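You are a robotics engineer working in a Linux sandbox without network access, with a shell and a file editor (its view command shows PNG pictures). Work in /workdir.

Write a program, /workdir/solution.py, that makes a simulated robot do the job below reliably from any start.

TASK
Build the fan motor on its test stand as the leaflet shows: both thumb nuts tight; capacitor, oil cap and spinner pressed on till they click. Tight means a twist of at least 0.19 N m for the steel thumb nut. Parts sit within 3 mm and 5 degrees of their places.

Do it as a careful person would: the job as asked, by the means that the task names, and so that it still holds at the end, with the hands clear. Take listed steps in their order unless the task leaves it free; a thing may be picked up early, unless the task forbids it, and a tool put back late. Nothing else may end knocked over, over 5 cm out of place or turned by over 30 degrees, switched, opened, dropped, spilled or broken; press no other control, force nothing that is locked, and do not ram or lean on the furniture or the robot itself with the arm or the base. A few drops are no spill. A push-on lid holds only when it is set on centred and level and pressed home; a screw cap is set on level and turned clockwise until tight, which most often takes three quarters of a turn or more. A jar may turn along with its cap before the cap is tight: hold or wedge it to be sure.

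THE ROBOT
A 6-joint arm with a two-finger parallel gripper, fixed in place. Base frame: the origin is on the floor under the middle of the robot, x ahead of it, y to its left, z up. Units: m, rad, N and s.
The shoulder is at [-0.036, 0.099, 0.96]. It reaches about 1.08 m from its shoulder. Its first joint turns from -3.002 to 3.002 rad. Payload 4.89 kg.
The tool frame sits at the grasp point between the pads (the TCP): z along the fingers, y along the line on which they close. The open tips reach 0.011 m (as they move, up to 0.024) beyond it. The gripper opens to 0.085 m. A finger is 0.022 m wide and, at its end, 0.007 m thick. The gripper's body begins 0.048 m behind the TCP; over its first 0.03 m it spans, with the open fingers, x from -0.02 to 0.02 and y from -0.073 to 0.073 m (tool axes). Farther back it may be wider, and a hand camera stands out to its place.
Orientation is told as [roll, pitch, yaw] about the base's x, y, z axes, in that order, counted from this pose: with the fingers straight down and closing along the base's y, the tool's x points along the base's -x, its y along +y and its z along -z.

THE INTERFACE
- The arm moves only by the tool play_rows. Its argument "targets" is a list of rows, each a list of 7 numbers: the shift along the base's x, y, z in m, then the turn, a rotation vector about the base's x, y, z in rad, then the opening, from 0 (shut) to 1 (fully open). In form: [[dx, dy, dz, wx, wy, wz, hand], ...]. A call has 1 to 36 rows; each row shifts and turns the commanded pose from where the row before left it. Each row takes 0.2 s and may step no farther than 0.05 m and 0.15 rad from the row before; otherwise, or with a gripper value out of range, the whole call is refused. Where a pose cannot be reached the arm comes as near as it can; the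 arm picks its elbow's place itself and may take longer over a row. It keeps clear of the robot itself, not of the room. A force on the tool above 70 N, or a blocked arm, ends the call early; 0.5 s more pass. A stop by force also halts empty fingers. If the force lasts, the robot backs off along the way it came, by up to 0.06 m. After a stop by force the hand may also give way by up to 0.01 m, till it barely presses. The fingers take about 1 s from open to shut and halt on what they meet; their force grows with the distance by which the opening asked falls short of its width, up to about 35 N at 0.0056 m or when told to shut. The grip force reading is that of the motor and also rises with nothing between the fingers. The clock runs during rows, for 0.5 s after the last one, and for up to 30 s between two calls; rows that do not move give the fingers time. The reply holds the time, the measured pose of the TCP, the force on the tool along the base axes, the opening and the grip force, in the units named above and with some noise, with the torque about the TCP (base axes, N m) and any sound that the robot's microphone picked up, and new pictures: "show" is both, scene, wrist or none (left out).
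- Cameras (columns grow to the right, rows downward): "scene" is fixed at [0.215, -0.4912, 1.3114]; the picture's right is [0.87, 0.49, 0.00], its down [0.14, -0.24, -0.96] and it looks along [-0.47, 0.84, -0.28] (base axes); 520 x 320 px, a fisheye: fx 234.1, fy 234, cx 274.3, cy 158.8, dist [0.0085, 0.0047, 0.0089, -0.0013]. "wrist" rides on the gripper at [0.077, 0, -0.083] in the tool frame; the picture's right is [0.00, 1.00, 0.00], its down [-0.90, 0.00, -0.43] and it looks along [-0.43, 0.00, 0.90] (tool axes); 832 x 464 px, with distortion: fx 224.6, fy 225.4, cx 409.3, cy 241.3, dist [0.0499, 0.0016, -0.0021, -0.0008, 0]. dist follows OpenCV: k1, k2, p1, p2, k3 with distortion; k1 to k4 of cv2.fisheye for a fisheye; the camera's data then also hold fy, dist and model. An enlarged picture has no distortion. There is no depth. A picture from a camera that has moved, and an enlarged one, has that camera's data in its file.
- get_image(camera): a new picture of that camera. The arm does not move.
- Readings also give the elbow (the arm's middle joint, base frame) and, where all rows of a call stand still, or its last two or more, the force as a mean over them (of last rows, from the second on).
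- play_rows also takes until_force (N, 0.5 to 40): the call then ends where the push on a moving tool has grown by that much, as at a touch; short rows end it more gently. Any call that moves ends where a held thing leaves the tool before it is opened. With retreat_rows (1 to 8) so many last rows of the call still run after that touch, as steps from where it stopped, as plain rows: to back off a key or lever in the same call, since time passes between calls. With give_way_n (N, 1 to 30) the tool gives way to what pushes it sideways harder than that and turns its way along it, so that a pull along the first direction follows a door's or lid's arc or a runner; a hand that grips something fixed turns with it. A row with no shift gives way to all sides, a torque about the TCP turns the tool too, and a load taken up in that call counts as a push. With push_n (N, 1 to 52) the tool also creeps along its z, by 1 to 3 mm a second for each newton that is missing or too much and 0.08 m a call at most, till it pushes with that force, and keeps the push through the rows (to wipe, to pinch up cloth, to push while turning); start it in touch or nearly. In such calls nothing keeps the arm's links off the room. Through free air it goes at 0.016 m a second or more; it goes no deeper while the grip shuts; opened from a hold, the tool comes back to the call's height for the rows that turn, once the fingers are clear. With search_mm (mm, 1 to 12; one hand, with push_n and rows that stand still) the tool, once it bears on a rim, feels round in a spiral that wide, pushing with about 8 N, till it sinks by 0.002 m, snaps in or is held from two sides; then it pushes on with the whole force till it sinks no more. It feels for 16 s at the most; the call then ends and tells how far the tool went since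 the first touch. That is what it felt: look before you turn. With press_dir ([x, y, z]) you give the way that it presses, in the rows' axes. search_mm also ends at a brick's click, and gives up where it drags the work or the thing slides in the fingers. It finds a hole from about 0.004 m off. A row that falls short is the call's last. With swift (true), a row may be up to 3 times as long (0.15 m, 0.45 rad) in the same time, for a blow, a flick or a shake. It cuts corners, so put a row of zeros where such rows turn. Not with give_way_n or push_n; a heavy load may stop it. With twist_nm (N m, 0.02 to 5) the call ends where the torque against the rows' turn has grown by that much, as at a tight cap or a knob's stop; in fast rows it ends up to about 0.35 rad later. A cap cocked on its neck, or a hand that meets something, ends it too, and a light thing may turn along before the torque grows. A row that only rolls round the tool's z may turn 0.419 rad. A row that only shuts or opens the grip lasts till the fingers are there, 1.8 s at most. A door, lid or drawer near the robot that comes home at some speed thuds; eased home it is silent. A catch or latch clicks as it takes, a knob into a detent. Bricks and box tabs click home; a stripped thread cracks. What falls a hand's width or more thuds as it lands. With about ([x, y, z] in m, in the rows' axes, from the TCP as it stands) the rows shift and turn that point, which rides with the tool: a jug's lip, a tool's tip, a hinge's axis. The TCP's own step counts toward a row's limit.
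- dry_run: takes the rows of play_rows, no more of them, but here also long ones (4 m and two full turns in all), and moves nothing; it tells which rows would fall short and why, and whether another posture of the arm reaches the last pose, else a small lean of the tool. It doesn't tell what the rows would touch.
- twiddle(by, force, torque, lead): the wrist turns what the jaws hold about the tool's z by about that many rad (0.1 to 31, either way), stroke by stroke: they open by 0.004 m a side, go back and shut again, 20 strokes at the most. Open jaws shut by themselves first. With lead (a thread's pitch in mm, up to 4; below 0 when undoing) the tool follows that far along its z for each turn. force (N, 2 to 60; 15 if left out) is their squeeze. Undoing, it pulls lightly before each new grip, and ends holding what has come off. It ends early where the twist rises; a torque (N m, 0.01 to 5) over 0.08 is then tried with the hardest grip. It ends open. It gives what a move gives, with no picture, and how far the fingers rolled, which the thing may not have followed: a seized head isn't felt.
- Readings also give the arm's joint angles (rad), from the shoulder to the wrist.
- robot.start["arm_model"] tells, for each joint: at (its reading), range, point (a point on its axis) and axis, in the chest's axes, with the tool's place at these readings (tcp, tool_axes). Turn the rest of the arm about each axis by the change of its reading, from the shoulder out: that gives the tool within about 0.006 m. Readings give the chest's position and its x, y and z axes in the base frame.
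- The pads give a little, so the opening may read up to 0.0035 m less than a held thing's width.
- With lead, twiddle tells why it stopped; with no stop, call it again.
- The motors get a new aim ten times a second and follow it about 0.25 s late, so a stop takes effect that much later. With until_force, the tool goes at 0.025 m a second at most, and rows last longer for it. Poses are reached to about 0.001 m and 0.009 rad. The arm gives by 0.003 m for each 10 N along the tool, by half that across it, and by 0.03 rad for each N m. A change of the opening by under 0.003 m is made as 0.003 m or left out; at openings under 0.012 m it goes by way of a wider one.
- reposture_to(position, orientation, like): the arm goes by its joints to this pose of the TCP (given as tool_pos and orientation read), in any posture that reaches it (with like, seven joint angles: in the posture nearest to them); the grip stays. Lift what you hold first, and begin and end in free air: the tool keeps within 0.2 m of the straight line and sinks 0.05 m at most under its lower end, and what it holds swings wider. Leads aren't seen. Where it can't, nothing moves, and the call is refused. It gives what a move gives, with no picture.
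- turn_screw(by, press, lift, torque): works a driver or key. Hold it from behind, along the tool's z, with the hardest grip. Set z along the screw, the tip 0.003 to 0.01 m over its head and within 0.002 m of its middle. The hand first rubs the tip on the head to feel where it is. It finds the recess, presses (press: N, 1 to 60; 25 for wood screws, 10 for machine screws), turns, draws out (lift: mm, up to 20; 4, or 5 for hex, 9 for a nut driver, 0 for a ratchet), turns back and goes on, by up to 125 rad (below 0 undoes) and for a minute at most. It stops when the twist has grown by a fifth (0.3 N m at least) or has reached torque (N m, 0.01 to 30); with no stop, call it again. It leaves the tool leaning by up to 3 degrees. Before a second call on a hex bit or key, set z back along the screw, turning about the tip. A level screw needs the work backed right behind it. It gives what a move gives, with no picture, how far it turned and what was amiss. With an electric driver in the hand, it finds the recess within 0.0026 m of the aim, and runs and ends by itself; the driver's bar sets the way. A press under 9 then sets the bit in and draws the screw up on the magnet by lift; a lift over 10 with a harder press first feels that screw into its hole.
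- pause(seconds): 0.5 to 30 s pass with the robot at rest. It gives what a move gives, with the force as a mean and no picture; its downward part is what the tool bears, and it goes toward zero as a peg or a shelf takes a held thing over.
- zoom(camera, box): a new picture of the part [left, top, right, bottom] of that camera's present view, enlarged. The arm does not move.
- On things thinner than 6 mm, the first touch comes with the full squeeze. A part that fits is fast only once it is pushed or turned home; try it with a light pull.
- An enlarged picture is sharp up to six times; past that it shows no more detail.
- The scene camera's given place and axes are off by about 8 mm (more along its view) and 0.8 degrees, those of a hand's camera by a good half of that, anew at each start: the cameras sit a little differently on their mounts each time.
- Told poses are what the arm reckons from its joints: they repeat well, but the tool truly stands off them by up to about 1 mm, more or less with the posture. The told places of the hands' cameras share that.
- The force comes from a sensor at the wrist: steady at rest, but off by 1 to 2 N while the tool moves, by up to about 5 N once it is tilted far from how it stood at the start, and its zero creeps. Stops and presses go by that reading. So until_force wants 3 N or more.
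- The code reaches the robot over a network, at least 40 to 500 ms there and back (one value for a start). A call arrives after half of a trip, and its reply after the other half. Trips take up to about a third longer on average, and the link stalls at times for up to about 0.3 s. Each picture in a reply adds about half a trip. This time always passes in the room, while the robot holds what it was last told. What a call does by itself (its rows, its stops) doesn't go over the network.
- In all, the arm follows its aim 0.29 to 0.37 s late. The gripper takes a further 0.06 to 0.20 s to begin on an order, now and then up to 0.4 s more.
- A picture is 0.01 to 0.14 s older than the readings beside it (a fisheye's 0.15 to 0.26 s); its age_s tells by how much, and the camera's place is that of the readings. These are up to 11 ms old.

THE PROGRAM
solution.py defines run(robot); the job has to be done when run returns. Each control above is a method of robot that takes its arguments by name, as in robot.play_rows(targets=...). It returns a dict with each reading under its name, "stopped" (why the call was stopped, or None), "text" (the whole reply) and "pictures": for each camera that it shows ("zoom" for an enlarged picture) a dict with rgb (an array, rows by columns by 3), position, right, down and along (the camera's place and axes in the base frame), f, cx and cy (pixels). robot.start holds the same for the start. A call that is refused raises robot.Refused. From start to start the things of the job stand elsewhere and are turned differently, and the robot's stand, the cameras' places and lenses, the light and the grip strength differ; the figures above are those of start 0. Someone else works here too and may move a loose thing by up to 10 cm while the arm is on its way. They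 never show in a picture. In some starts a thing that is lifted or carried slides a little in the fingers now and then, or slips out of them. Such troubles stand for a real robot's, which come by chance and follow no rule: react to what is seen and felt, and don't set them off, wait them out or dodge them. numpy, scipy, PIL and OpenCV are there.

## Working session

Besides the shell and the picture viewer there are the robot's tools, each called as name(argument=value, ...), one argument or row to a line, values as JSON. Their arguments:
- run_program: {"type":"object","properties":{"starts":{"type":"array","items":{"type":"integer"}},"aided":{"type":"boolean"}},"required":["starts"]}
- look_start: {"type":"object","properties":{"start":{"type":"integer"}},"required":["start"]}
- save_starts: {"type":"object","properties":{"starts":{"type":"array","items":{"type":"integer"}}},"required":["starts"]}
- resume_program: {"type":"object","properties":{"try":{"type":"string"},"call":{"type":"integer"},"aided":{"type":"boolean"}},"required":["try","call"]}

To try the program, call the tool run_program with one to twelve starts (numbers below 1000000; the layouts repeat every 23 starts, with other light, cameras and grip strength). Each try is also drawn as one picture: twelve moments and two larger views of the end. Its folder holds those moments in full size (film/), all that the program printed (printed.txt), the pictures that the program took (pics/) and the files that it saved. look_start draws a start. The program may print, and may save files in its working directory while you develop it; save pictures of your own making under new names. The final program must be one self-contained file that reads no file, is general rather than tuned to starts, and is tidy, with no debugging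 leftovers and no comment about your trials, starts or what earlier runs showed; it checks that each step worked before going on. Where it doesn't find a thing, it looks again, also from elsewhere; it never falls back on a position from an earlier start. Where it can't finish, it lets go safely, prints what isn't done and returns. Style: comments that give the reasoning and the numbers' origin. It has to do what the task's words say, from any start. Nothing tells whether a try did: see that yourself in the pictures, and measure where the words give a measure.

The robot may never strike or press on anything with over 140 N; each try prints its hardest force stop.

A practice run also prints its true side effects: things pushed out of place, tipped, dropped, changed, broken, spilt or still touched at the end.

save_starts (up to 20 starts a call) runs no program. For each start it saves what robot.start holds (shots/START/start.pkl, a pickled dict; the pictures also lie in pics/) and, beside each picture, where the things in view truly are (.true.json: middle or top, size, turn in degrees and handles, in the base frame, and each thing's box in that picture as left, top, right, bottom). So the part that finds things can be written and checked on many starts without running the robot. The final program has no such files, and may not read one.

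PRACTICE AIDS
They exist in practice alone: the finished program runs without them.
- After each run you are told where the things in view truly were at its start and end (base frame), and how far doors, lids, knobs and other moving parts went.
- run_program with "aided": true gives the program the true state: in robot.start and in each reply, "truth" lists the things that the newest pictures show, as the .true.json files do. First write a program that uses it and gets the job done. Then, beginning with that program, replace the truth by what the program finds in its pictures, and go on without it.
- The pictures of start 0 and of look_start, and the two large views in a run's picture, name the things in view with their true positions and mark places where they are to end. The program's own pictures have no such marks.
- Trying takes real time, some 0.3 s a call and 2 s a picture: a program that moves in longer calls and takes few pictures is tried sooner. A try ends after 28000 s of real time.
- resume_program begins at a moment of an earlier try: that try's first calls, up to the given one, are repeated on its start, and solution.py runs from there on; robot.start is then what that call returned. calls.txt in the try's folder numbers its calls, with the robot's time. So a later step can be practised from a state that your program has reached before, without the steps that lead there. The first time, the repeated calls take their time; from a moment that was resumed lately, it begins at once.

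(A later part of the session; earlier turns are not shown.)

```bash
cd /workdir && ls -la . src dev | head -120 && wc -l src/* && cat build.sh
```

```text
.:
total 64
drwxr-xr-x  8 agent agent  4096 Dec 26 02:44 .
drwxr-xr-x 22 root  root   4096 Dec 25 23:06 ..
-rwxr-xr-x  1 agent agent    93 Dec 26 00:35 build.sh
drwxr-xr-x  4 agent agent  4096 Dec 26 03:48 dev
drwxr-xr-x  2 agent agent  4096 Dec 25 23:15 pics
drwxr-xr-x 49 agent agent  4096 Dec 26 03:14 runs
drwxr-xr-x 25 agent agent  4096 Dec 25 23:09 shots
-rw-r--r--  1 agent agent 11306 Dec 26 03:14 solution.py
drwxr-xr-x  2 agent agent  4096 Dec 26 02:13 src
drwxr-xr-x  3 agent agent  4096 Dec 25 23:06 start0
-rw-r--r--  1 agent agent   630 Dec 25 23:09 tab.py
-rwxr-xr-x  1 agent agent   184 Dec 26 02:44 tr.sh

dev:
total 1944
drwxr-xr-x 4 agent agent    4096 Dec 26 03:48 .
drwxr-xr-x 8 agent agent    4096 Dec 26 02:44 ..
-rw-r--r-- 1 agent agent   85141 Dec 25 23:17 M.pkl
-rw-r--r-- 1 agent agent    4202 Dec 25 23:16 ba.py
-rw-r--r-- 1 agent agent    1998 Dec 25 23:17 ba2.py
-rw-r--r-- 1 agent agent     630 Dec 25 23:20 ba3.py
-rw-r--r-- 1 agent agent    3141 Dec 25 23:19 base.py
-rw-r--r-- 1 agent agent    7758 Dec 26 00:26 boards.pkl
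drwxr-xr-x 2 agent agent    4096 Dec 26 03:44 cal
drwxr-xr-x 2 agent agent    4096 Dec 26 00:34 cal_old
-rw-r--r-- 1 agent agent 1513440 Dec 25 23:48 col.pkl
-rw-r--r-- 1 agent agent    3405 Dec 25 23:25 collect.py
-rw-r--r-- 1 agent agent     176 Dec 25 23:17 d0.npy
-rw-r--r-- 1 agent agent    2425 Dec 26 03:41 draw.py
-rw-r--r-- 1 agent agent     381 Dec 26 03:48 ed.py
-rw-r--r-- 1 agent agent    3381 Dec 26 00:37 exp1.py
-rw-r--r-- 1 agent agent    4441 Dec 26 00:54 exp2.py
-rw-r--r-- 1 agent agent    1578 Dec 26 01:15 exp3.py
-rw-r--r-- 1 agent agent    1282 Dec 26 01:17 exp4.py
-rw-r--r-- 1 agent agent     602 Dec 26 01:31 exp5.py
-rw-r--r-- 1 agent agent     905 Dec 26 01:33 exp6.py
-rw-r--r-- 1 agent agent     659 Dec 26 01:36 exp7.py
-rw-r--r-- 1 agent agent    1582 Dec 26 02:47 expA.py
-rw-r--r-- 1 agent agent    1118 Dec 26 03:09 expB.py
-rw-r--r-- 1 agent agent    2772 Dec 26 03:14 expC.py
-rw-r--r-- 1 agent agent    7467 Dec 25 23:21 fit0.py
-rw-r--r-- 1 agent agent    1908 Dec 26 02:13 lib.py
-rw-r--r-- 1 agent agent     820 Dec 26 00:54 mkexp.py
-rw-r--r-- 1 agent agent     500 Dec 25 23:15 mont.py
-rw-r--r-- 1 agent agent     498 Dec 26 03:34 replay.py
-rw-r--r-- 1 agent agent     719 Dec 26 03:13 rl.py
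-rw-r--r-- 1 agent agent     604 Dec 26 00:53 showlog.py
-rw-r--r-- 1 agent agent   98992 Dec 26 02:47 sol_019.py
-rw-r--r-- 1 agent agent     141 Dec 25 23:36 t1.py
-rw-r--r-- 1 agent agent    1465 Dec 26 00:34 t10.py
-rw-r--r-- 1 agent agent     472 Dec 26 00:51 t10_a.txt
-rw-r--r-- 1 agent agent     370 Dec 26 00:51 t10_b.txt
-rw-r--r-- 1 agent agent     638 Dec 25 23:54 t11.py
-rw-r--r-- 1 agent agent     930 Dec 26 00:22 t12.py
-rw-r--r-- 1 agent agent    1712 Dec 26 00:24 t13.py
-rw-r--r-- 1 agent agent    1717 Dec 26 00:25 t14.py
-rw-r--r-- 1 agent agent    1143 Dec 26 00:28 t15.py
-rw-r--r-- 1 agent agent    1219 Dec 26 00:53 t16.py
-rw-r--r-- 1 agent agent     604 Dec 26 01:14 t17.py
-rw-r--r-- 1 agent agent    1328 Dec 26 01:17 t18.py
-rw-r--r-- 1 agent agent    3016 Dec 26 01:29 t19.py
-rw-r--r-- 1 agent agent     422 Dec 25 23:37 t2.py
-rw-r--r-- 1 agent agent    2322 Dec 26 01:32 t20.py
-rw-r--r-- 1 agent agent     636 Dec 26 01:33 t21.py
-rw-r--r-- 1 agent agent     629 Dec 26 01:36 t22.py
-rw-r--r-- 1 agent agent     215 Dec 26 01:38 t23.py
-rw-r--r-- 1 agent agent     955 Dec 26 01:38 t24.py
-rw-r--r-- 1 agent agent     590 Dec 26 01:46 t25.py
-rw-r--r-- 1 agent agent     685 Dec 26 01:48 t26.py
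-rw-r--r-- 1 agent agent    1937 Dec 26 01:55 t27.py
-rw-r--r-- 1 agent agent    1075 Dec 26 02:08 t28.py
-rw-r--r-- 1 agent agent     984 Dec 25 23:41 t3.py
-rw-r--r-- 1 agent agent     426 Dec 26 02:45 t30.py
-rw-r--r-- 1 agent agent     932 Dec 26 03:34 t31.py
-rw-r--r-- 1 agent agent     565 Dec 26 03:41 t32.py
-rw-r--r-- 1 agent agent     625 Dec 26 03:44 t33.py
-rw-r--r-- 1 agent agent     949 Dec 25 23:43 t4.py
-rw-r--r-- 1 agent agent    2059 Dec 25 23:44 t5.py
-rw-r--r-- 1 agent agent    1110 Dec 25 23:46 t6.py
-rw-r--r-- 1 agent agent    2001 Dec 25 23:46 t7.py
-rw-r--r-- 1 agent agent    1289 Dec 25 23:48 t8.py
-rw-r--r-- 1 agent agent    1543 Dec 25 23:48 t9.py
-rw-r--r-- 1 agent agent     616 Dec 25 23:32 t_cal.py
-rw-r--r-- 1 agent agent    3608 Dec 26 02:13 wrap.py

src:
total 128
drwxr-xr-x 2 agent agent  4096 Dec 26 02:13 .
drwxr-xr-x 8 agent agent  4096 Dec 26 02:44 ..
-rw-r--r-- 1 agent agent   448 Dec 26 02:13 00_head.py
-rw-r--r-- 1 agent agent  1879 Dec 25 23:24 10_geom.py
-rw-r--r-- 1 agent agent  6696 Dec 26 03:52 20_arm.py
-rw-r--r-- 1 agent agent  8335 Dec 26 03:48 30_camera.py
-rw-r--r-- 1 agent agent 15472 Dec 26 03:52 40_shape.py
-rw-r--r-- 1 agent agent  5998 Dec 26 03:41 50_parts.py
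-rw-r--r-- 1 agent agent 15024 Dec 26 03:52 55_find.py
-rw-r--r-- 1 agent agent 17409 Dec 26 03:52 60_room.py
-rw-r--r-- 1 agent agent  1713 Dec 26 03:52 70_steps.py
-rw-r--r-- 1 agent agent 11388 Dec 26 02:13 80_workplace.py
-rw-r--r-- 1 agent agent 14760 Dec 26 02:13 90_build.py
   21 src/00_head.py
   74 src/10_geom.py
  150 src/20_arm.py
  179 src/30_camera.py
  283 src/40_shape.py
  113 src/50_parts.py
  290 src/55_find.py
  307 src/60_room.py
   41 src/70_steps.py
  206 src/80_workplace.py
  303 src/90_build.py
 1967 total
#!/bin/bash
# usage: build.sh [extra dev files]
cd /workdir; cat src/*.py "$@" > solution.py
```

```bash
cd /workdir && cat src/00_head.py src/10_geom.py src/20_arm.py src/30_camera.py
```

```text
"""Builds the fan motor on its test stand, in the order of the leaflet."""
from collections import namedtuple
from functools import cached_property, lru_cache

import cv2
import numpy as np
from scipy.spatial.transform import Rotation

MM = 1e-3
DEG = np.pi / 180
UP = np.array([0.0, 0.0, 1.0])


class Trouble(Exception):
    """A step cannot be finished."""


class Mishap(Exception):
    """An attempt at a step went wrong; another may do."""


# ------------------------------------------------------------------ geometry
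# Poses are 4 x 4 matrices. Most functions take stacks of them as well.

def unit(v):
    v = np.asarray(v, float)
    return v / np.maximum(np.linalg.norm(v, axis=-1, keepdims=True), 1e-12)


def dot(a, b):
    return np.sum(a * b, axis=-1)


def angle(a, b):
    return np.arccos(np.clip(dot(unit(a), unit(b)), -1, 1))


def heading(azimuth):
    return np.stack([np.cos(azimuth), np.sin(azimuth), 0 * np.asarray(azimuth)], -1)


def pose(R=None, p=(0, 0, 0)):
    R = np.eye(3) if R is None else np.asarray(R)
    p = np.asarray(p, float)
    T = np.zeros(np.broadcast_shapes(R.shape[:-2], p.shape[:-1]) + (4, 4))
    T[..., :3, :3], T[..., :3, 3], T[..., 3, 3] = R, p, 1
    return T


def turn(rotvec):
    return Rotation.from_rotvec(rotvec).as_matrix()


def spin(yaw):
    return pose(turn(np.multiply.outer(yaw, UP)))


def shift(x=0.0, y=0.0, z=0.0):
    return pose(p=(x, y, z))


def inv(T):
    return np.linalg.inv(T)


def apply(T, points):
    return points @ np.swapaxes(T[..., :3, :3], -1, -2) + T[..., None, :3, 3]


def at(T, point):
    return T[..., :3, :3] @ np.asarray(point, float) + T[..., :3, 3]


def frame(z, x):
    """The rotation with this z axis whose x axis is nearest to x."""
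    z = unit(z)
    y = unit(np.cross(z, x))
    return np.stack(np.broadcast_arrays(np.cross(y, z), y, z), -1)


def swing(a, b):
    """The smallest rotation that takes direction a to direction b."""
    return turn(unit(np.cross(a, b)) * angle(a, b)[..., None])


def rotvec(R):
    return Rotation.from_matrix(R).as_rotvec()


def tool_axes(yaw, lean=0.0, toward=None):
    """Fingers down and the camera looking toward yaw, then leant toward an azimuth."""
    side = heading((yaw if toward is None else toward) - np.pi / 2)
    return turn(side * lean) @ frame(-UP, -heading(yaw))


# ------------------------------------------------------------------- the arm

FULL_OPENING = 0.0852
STIFFNESS = 3800                           # N/m: how hard the arm resists being pushed aside
CAMERA = np.array([0.077, 0.0, -0.083])    # the hand camera's nominal place on the tool


def tip_reach(opening):
    """How far the finger tips stand beyond the TCP: they swing on 57 mm links."""
    return np.interp(opening, [0.02, 0.038, 0.05, 0.06, 0.073, FULL_OPENING],
                     [0.0244, 0.0231, 0.0213, 0.0192, 0.0156, 0.0111])


class Kinematics:
    """Closed-form inverse kinematics for the elbow-up, wrist-down posture."""

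    def __init__(self, start):
        model = start["arm_model"]
        point = np.array(model["point"]) + start["chest position"]
        axis = np.array(model["axis"])
        tcp = np.array(model["tcp"]) + start["chest position"]
        self.base = point[0]
        self.upper, self.fore = (np.linalg.norm(np.cross(point[k + 1] - point[k], axis[1]))
                                 for k in (2, 3))
        self.offset = (tcp - self.base) @ axis[1]
        self.wrist = abs((tcp - point[4]) @ axis[5])
        self.hand = (tcp - point[5]) @ axis[6]
        self.limits = np.array(model["range"])[[0, 1, 3, 4, 5, 6]]

    def solve(self, T):
        """Joint angles, the reach to spare (m), and the hand's, wrist's and elbow's joints."""
        z = T[..., :3, 2]
        centre = T[..., :3, 3] - self.hand * z
        rel = centre - self.base
        q1 = np.arctan2(rel[..., 1], rel[..., 0]) - np.arcsin(
            np.minimum(self.offset / np.hypot(rel[..., 0], rel[..., 1]), 1))
        out, side = heading(q1), heading(q1 + np.pi / 2)
        back = unit(np.cross(side, z))
        wrist = centre + self.wrist * back
        r, h = dot(wrist - self.base, out), wrist[..., 2] - self.base[2]
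        a, b = self.upper, self.fore
        q3 = np.arccos(np.clip((r * r + h * h - a * a - b * b) / (2 * a * b), -1, 1))
        q2 = np.arctan2(r, h) - np.arctan2(b * np.sin(q3), a + b * np.cos(q3))
        q4 = q2 + q3 + np.arctan2(-back[..., 2], -dot(back, out))
        q6 = np.arctan2(dot(T[..., :3, 0], np.cross(z, back)), dot(T[..., :3, 0], back))
        elbow = self.base + a * (np.sin(q2)[..., None] * out + np.cos(q2)[..., None] * UP)
        joints = np.stack([q1, q2, q3, q4, angle(side, z), q6], -1)
        return joints, a + b - np.hypot(r, h), (centre, wrist, wrist - self.offset * side, elbow)

    def reaches(self, T, spare=0.004):
        joints, left, _ = self.solve(T)
        inside = (joints > self.limits[:, 0] + 0.06) & (joints < self.limits[:, 1] - 0.12)
        return inside.all(-1) & (left > spare) & (np.sin(joints[..., 4]) > 0.4)

    def with_roll(self, p, z, roll):
        """The tool pose at p that points along z with the last joint at this angle."""
        T = pose(frame(z, np.array([1.0, 0.0, 0.0])), p)
        return T @ spin(roll - self.solve(T)[0][..., 5])

    def drawn_in(self, T, spare=0.006):
        """The same pose, moved toward the shoulder as far as it is out of reach."""
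        T = T.copy()
        for _ in range(4):
            lack = np.maximum(spare - self.solve(T)[1], 0)
            T[..., :3, 3] -= 1.1 * lack[..., None] * unit((T[..., :3, 3] - self.base) * [1, 1, 0])
        return T

    def between(self, A, B, step=0.04, swivel=0.12):
        """Poses from A to B; the last joint runs evenly, so it never crosses its stop."""
        roll_a, roll_b = self.solve(A)[0][5], self.solve(B)[0][5]
        sweep = np.hypot(angle(A[:3, 2], B[:3, 2]), roll_b - roll_a)
        span = np.linalg.norm(B[:3, 3] - A[:3, 3])
        count = int(np.ceil(max(span / step, (sweep + 1.6 * span) / swivel, 1e-6)))
        k = np.arange(1, count + 1)[:, None] / count
        path = self.with_roll(A[:3, 3] * (1 - k) + B[:3, 3] * k, A[:3, 2] * (1 - k) + B[:3, 2] * k,
                              roll_a + k[:, 0] * (roll_b - roll_a))
        path[:-1] = self.drawn_in(path[:-1], min(0.006, self.solve(A)[1], self.solve(B)[1]))
        return path

    def azimuth(self, point):
        rel = np.asarray(point)[..., :2] - self.base[:2]
        return np.arctan2(rel[..., 1], rel[..., 0])


class Arm:
    """Moves the tool. Every move starts from the measured pose, so errors never add up."""

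    def __init__(self, robot):
        self.robot = robot
        self.kin = Kinematics(robot.start)
        self.reading = robot.start
        self.opening = FULL_OPENING
        self.clicks = 0

    @property
    def tool(self):
        turned = Rotation.from_euler("xyz", self.reading["orientation"]).as_matrix()
        return pose(turned @ np.diag([-1.0, 1.0, -1.0]), self.reading["tool_pos"])

    @property
    def width(self):
        return self.reading["width"]

    @property
    def force(self):
        return np.array(self.reading["force"])

    def row(self, step=(0, 0, 0), swivel=(0, 0, 0)):
        return [*map(float, step), *map(float, swivel), float(min(self.opening / FULL_OPENING, 1))]

    def rows(self, path, start=None):
        rows, last = [], self.tool if start is None else start
        for T in path:
            step, swivel = T[:3, 3] - last[:3, 3], rotvec(T[:3, :3] @ last[:3, :3].T)
            count = 1 + int(max(np.linalg.norm(step) / 0.049, np.linalg.norm(swivel) / 0.148))
            rows += [self.row(step / count, swivel / count)] * count
            last = T
        return rows

    def play(self, rows, **options):
        """Plays rows; tells whether they ran to their end."""
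        for k in range(0, len(rows), 36):
            self.reading = self.robot.play_rows(targets=rows[k:k + 36], **options)
            self.clicks += sum(line.startswith("heard") and ("snap" in line or "click" in line)
                               for line in self.reading["text"].splitlines())
            if self.reading["stopped"]:
                return False
        return True

    def follow(self, *stations, step=0.04, **options):
        path, last = [], self.tool
        for T in stations:
            path += list(self.kin.between(last, T, step))
            last = T
        return self.play(self.rows(path) + [self.row()], **options)

    def nudge(self, move):
        return self.follow(pose(p=move) @ self.tool, step=0.006)

    def lower(self, depth, force):
        """Goes straight down until it meets a force. A stop comes 0.25 s late, so at this
        pace, 4 mm a second, the force overshoots by only some 3 N."""
        count = int(np.ceil(depth / (0.8 * MM)))
        return self.play([self.row(-depth / count * UP)] * count, until_force=force)

    def grip(self, opening):
        self.opening = opening
        self.play([self.row()] * 2)


# ---------------------------------------------------------------- the camera

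def told_pose(picture):
    axes = np.array([picture["right"], picture["down"], picture["along"]]).T
    return pose(turn(rotvec(axes)), picture["position"])


class View:
    """One enlarged picture: a pinhole camera without distortion.

    screens are (shape, pose) pairs that stand before this view alone: the fingers.
    """

    def __init__(self, picture, mount_error, screens=()):
        self.rgb, self.f, self.screens = picture["rgb"], picture["f"], screens
        self.centre = np.array([picture["cx"], picture["cy"]])
        self.size = np.array(self.rgb.shape[1::-1])
        self.told = told_pose(picture)
        self.pose = self.told @ mount_error

    @property
    def eye(self):
        return self.pose[:3, 3]

    @cached_property
    def tone(self):
        """The smoothed picture on a near-logarithmic scale: edges count alike in shade and light."""
        return np.log(cv2.GaussianBlur(self.rgb.astype(np.float32), (0, 0), 0.9) + 40)

    def project(self, points):
        q = (points - self.eye) @ self.pose[:3, :3]
        return q[..., :2] / np.maximum(q[..., 2:], 1e-3) * self.f + self.centre

    def shows(self, pixels, margin=2):
        return ((pixels > margin) & (pixels < self.size - 1 - margin)).all(-1)

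    def ray(self, pixels):
        flat = (np.asarray(pixels, float) - self.centre) / self.f
        return unit(np.concatenate([flat, np.ones_like(flat[..., :1])], -1) @ self.pose[:3, :3].T)

    def on_level(self, pixels, z):
        ray = self.ray(pixels)
        return self.eye + ray * ((z - self.eye[2]) / ray[..., 2])[..., None]

    def scale(self, point):
        """Pixels per metre at a point."""
        return self.f / ((point - self.eye) @ self.pose[:3, 2])

    def from_above(self, image, grid, z, border=0):
        """An image of this view laid out on a grid at height z."""
        lens = np.array([[self.f, 0, self.centre[0]], [0, self.f, self.centre[1]], [0, 0, 1]])
        plane = np.diag([grid.cell, grid.cell, 0.0])
        plane[:, 2] = np.r_[grid.origin, z] - self.eye
        return cv2.warpPerspective(image, lens @ self.pose[:3, :3].T @ plane, grid.shape[::-1],
                                   flags=cv2.INTER_LINEAR | cv2.WARP_INVERSE_MAP,
                                   borderValue=(border,) * 4)

    def footprint(self, z):
        return self.on_level(np.array([[0, 0], [1, 0], [1, 1], [0, 1]]) * self.size, z)[:, :2]


class Grid:
    """Square cells over a level rectangle; rows run along y."""

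    def __init__(self, low, high, cell):
        self.origin, self.cell = np.array(low[:2], float), cell
        self.shape = tuple(int(n) for n in np.ceil((np.array(high[:2]) - self.origin) / cell)[::-1])

    def cells(self, points):
        return (np.asarray(points)[..., :2] - self.origin) / self.cell

    def points(self, cells, z):
        flat = self.origin + np.asarray(cells) * self.cell
        return np.concatenate([flat, np.full_like(flat[..., :1], z)], -1)

    def window(self, points):
        """The part of the grid round some points, and its slices in the whole."""
        low, high = (np.clip(v, 0, self.shape[::-1]).astype(int) for v in (
            self.cells(points).min(0) - 1, self.cells(points).max(0) + 2))
        part = Grid(self.points(low, 0), self.points(high - 0.5, 0), self.cell)
        return part, (slice(low[1], high[1]), slice(low[0], high[0]))

    def read(self, image, points):
        cells = np.clip(np.rint(self.cells(points)).astype(int), 0, np.array(self.shape[::-1]) - 1)
        return image[cells[..., 1], cells[..., 0]]


def sample(image, pixels):
    """Bilinear samples at an (m, n, 2) array of pixels."""
    return cv2.remap(image, pixels.astype(np.float32), None, cv2.INTER_LINEAR,
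                     borderMode=cv2.BORDER_REPLICATE)


def peak_offset(before, peak, after):
    return 0.5 * (before - after) / np.minimum(before - 2 * peak + after, -1e-9)


def match_bench(views, z, radius, most):
    """Pairs of pixels that show the same mark on the bench top, found in views laid flat:
    within a radius of each other, and at most so many for each two views."""
    half, cell = 13, 0.6 * MM
    reach = int(radius / cell)
    flats = []
    for view in views:
        middle = view.on_level(view.size / 2, z)
        grid = Grid(np.round(middle / cell) * cell - 450 * cell, middle + 450 * cell, cell)
        grey = view.from_above(view.tone.mean(2), grid, z)
        valid = cv2.erode(np.uint8(grey > 3.6), np.ones((2 * half + 15,) * 2), borderValue=0)
        grey = cv2.GaussianBlur(grey, (0, 0), 0.8) - cv2.GaussianBlur(grey, (0, 0), 4)
        # Clipping keeps the bold edges of the parts from outweighing the wood's faint marks.
        grey = np.clip(grey, -0.04, 0.04)
        corners = cv2.goodFeaturesToTrack(grey, 260, 0.001, 16, mask=valid, blockSize=9)
        flats.append((grid, np.pad(grey, half + reach), valid,
                      np.zeros((0, 2), int) if corners is None else corners[:, 0].astype(int)))
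    pairs = []
    for i, (grid, grey, _, corners) in enumerate(flats):
        for j, (other_grid, other, valid, _) in enumerate(flats[:i]):
            points = grid.points(corners, z)
            shared = other_grid.read(valid, points) > 0
            found = []
            for (x, y), point in list(zip(corners[shared] + reach, points[shared]))[:most]:
                u, v = np.rint(other_grid.cells(point)).astype(int)
                size = 2 * half + 1
                fit = cv2.matchTemplate(other[v:v + size + 2 * reach, u:u + size + 2 * reach],
                                        grey[y:y + size, x:x + size], cv2.TM_CCOEFF_NORMED)
                _, best, _, (a, b) = cv2.minMaxLoc(fit)
                if best > 0.72 and 0 < min(a, b) and max(a, b) < 2 * reach:
                    fine = [peak_offset(*fit[b, a - 1:a + 2]), peak_offset(*fit[b - 1:b + 2, a])]
                    found.append((point, other_grid.points(np.add([u + a, v + b], fine) - reach, z)))
            if len(found) >= 4:
                here, there = np.array(found).transpose(1, 0, 2)
                pairs.append((i, j, views[i].project(here), views[j].project(there)))
    return pairs


def calibrate(views, z):
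    """Finds how the camera really sits on the hand, and the bench's height.

    Marks on the bench top must fall together from all views. Each view may also be off
    a little by itself, since the arm's own reckoning varies with its posture.
    """
    x = np.zeros(7 + 6 * len(views))
    x[6] = z
    slack = np.r_[[8 * MM] * 3, [0.015] * 3, 0.05, ([0.15 * MM] * 3 + [0.0004] * 3) * len(views)]

    def small_move(v):
        return pose(turn(v[3:6]), v[:3])

    def landing(k, pixels):
        view = views[k]
        points, ray = view.on_level(pixels, x[6]), view.ray(pixels)
        slope = ray[:, :2] / ray[:, 2:]
        axes = view.pose[:3, :3].T
        moves = np.concatenate([np.broadcast_to(axes, (len(ray), 3, 3)),
                                np.cross(axes, (points - view.eye)[:, None])], 1)
        J = np.zeros((len(ray), 2, len(x)))
        J[..., :6] = np.swapaxes(moves[..., :2] - moves[..., 2:] * slope[:, None], 1, 2)
        J[..., 6], J[..., 7 + 6 * k:13 + 6 * k] = slope, J[..., :6]
        return points[:, :2], J

    for radius, most, tolerances in ((24, 16, (8, 5, 3, 2, 1.5, 1)), (3, 40, (0.7, 0.4, 0.25, 0.2))):
        pairs = match_bench(views, x[6], radius * MM, most)
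        if len(pairs) < 10:
            raise Trouble("the bench top shows too few marks to calibrate the camera")
        for tolerance in tolerances:
            H, g = np.diag(slack ** -2.0), -(x - z * (np.arange(len(x)) == 6)) / slack ** 2
            for i, j, here, there in pairs:
                (a, Ja), (b, Jb) = landing(i, here), landing(j, there)
                miss = np.linalg.norm(a - b, axis=1) / (tolerance * MM)
                w = np.repeat(1 / (1 + miss ** 2) ** 2, 2) / (1.5 * tolerance * MM) ** 2
                J = (Ja - Jb).reshape(-1, len(x))
                H += (J.T * w) @ J
                g += (J.T * w) @ (b - a).ravel()
            x += np.linalg.solve(H, g)
            for k, view in enumerate(views):
                view.pose = view.told @ small_move(x) @ small_move(x[7 + 6 * k:])
    return small_move(x), x[6]
```

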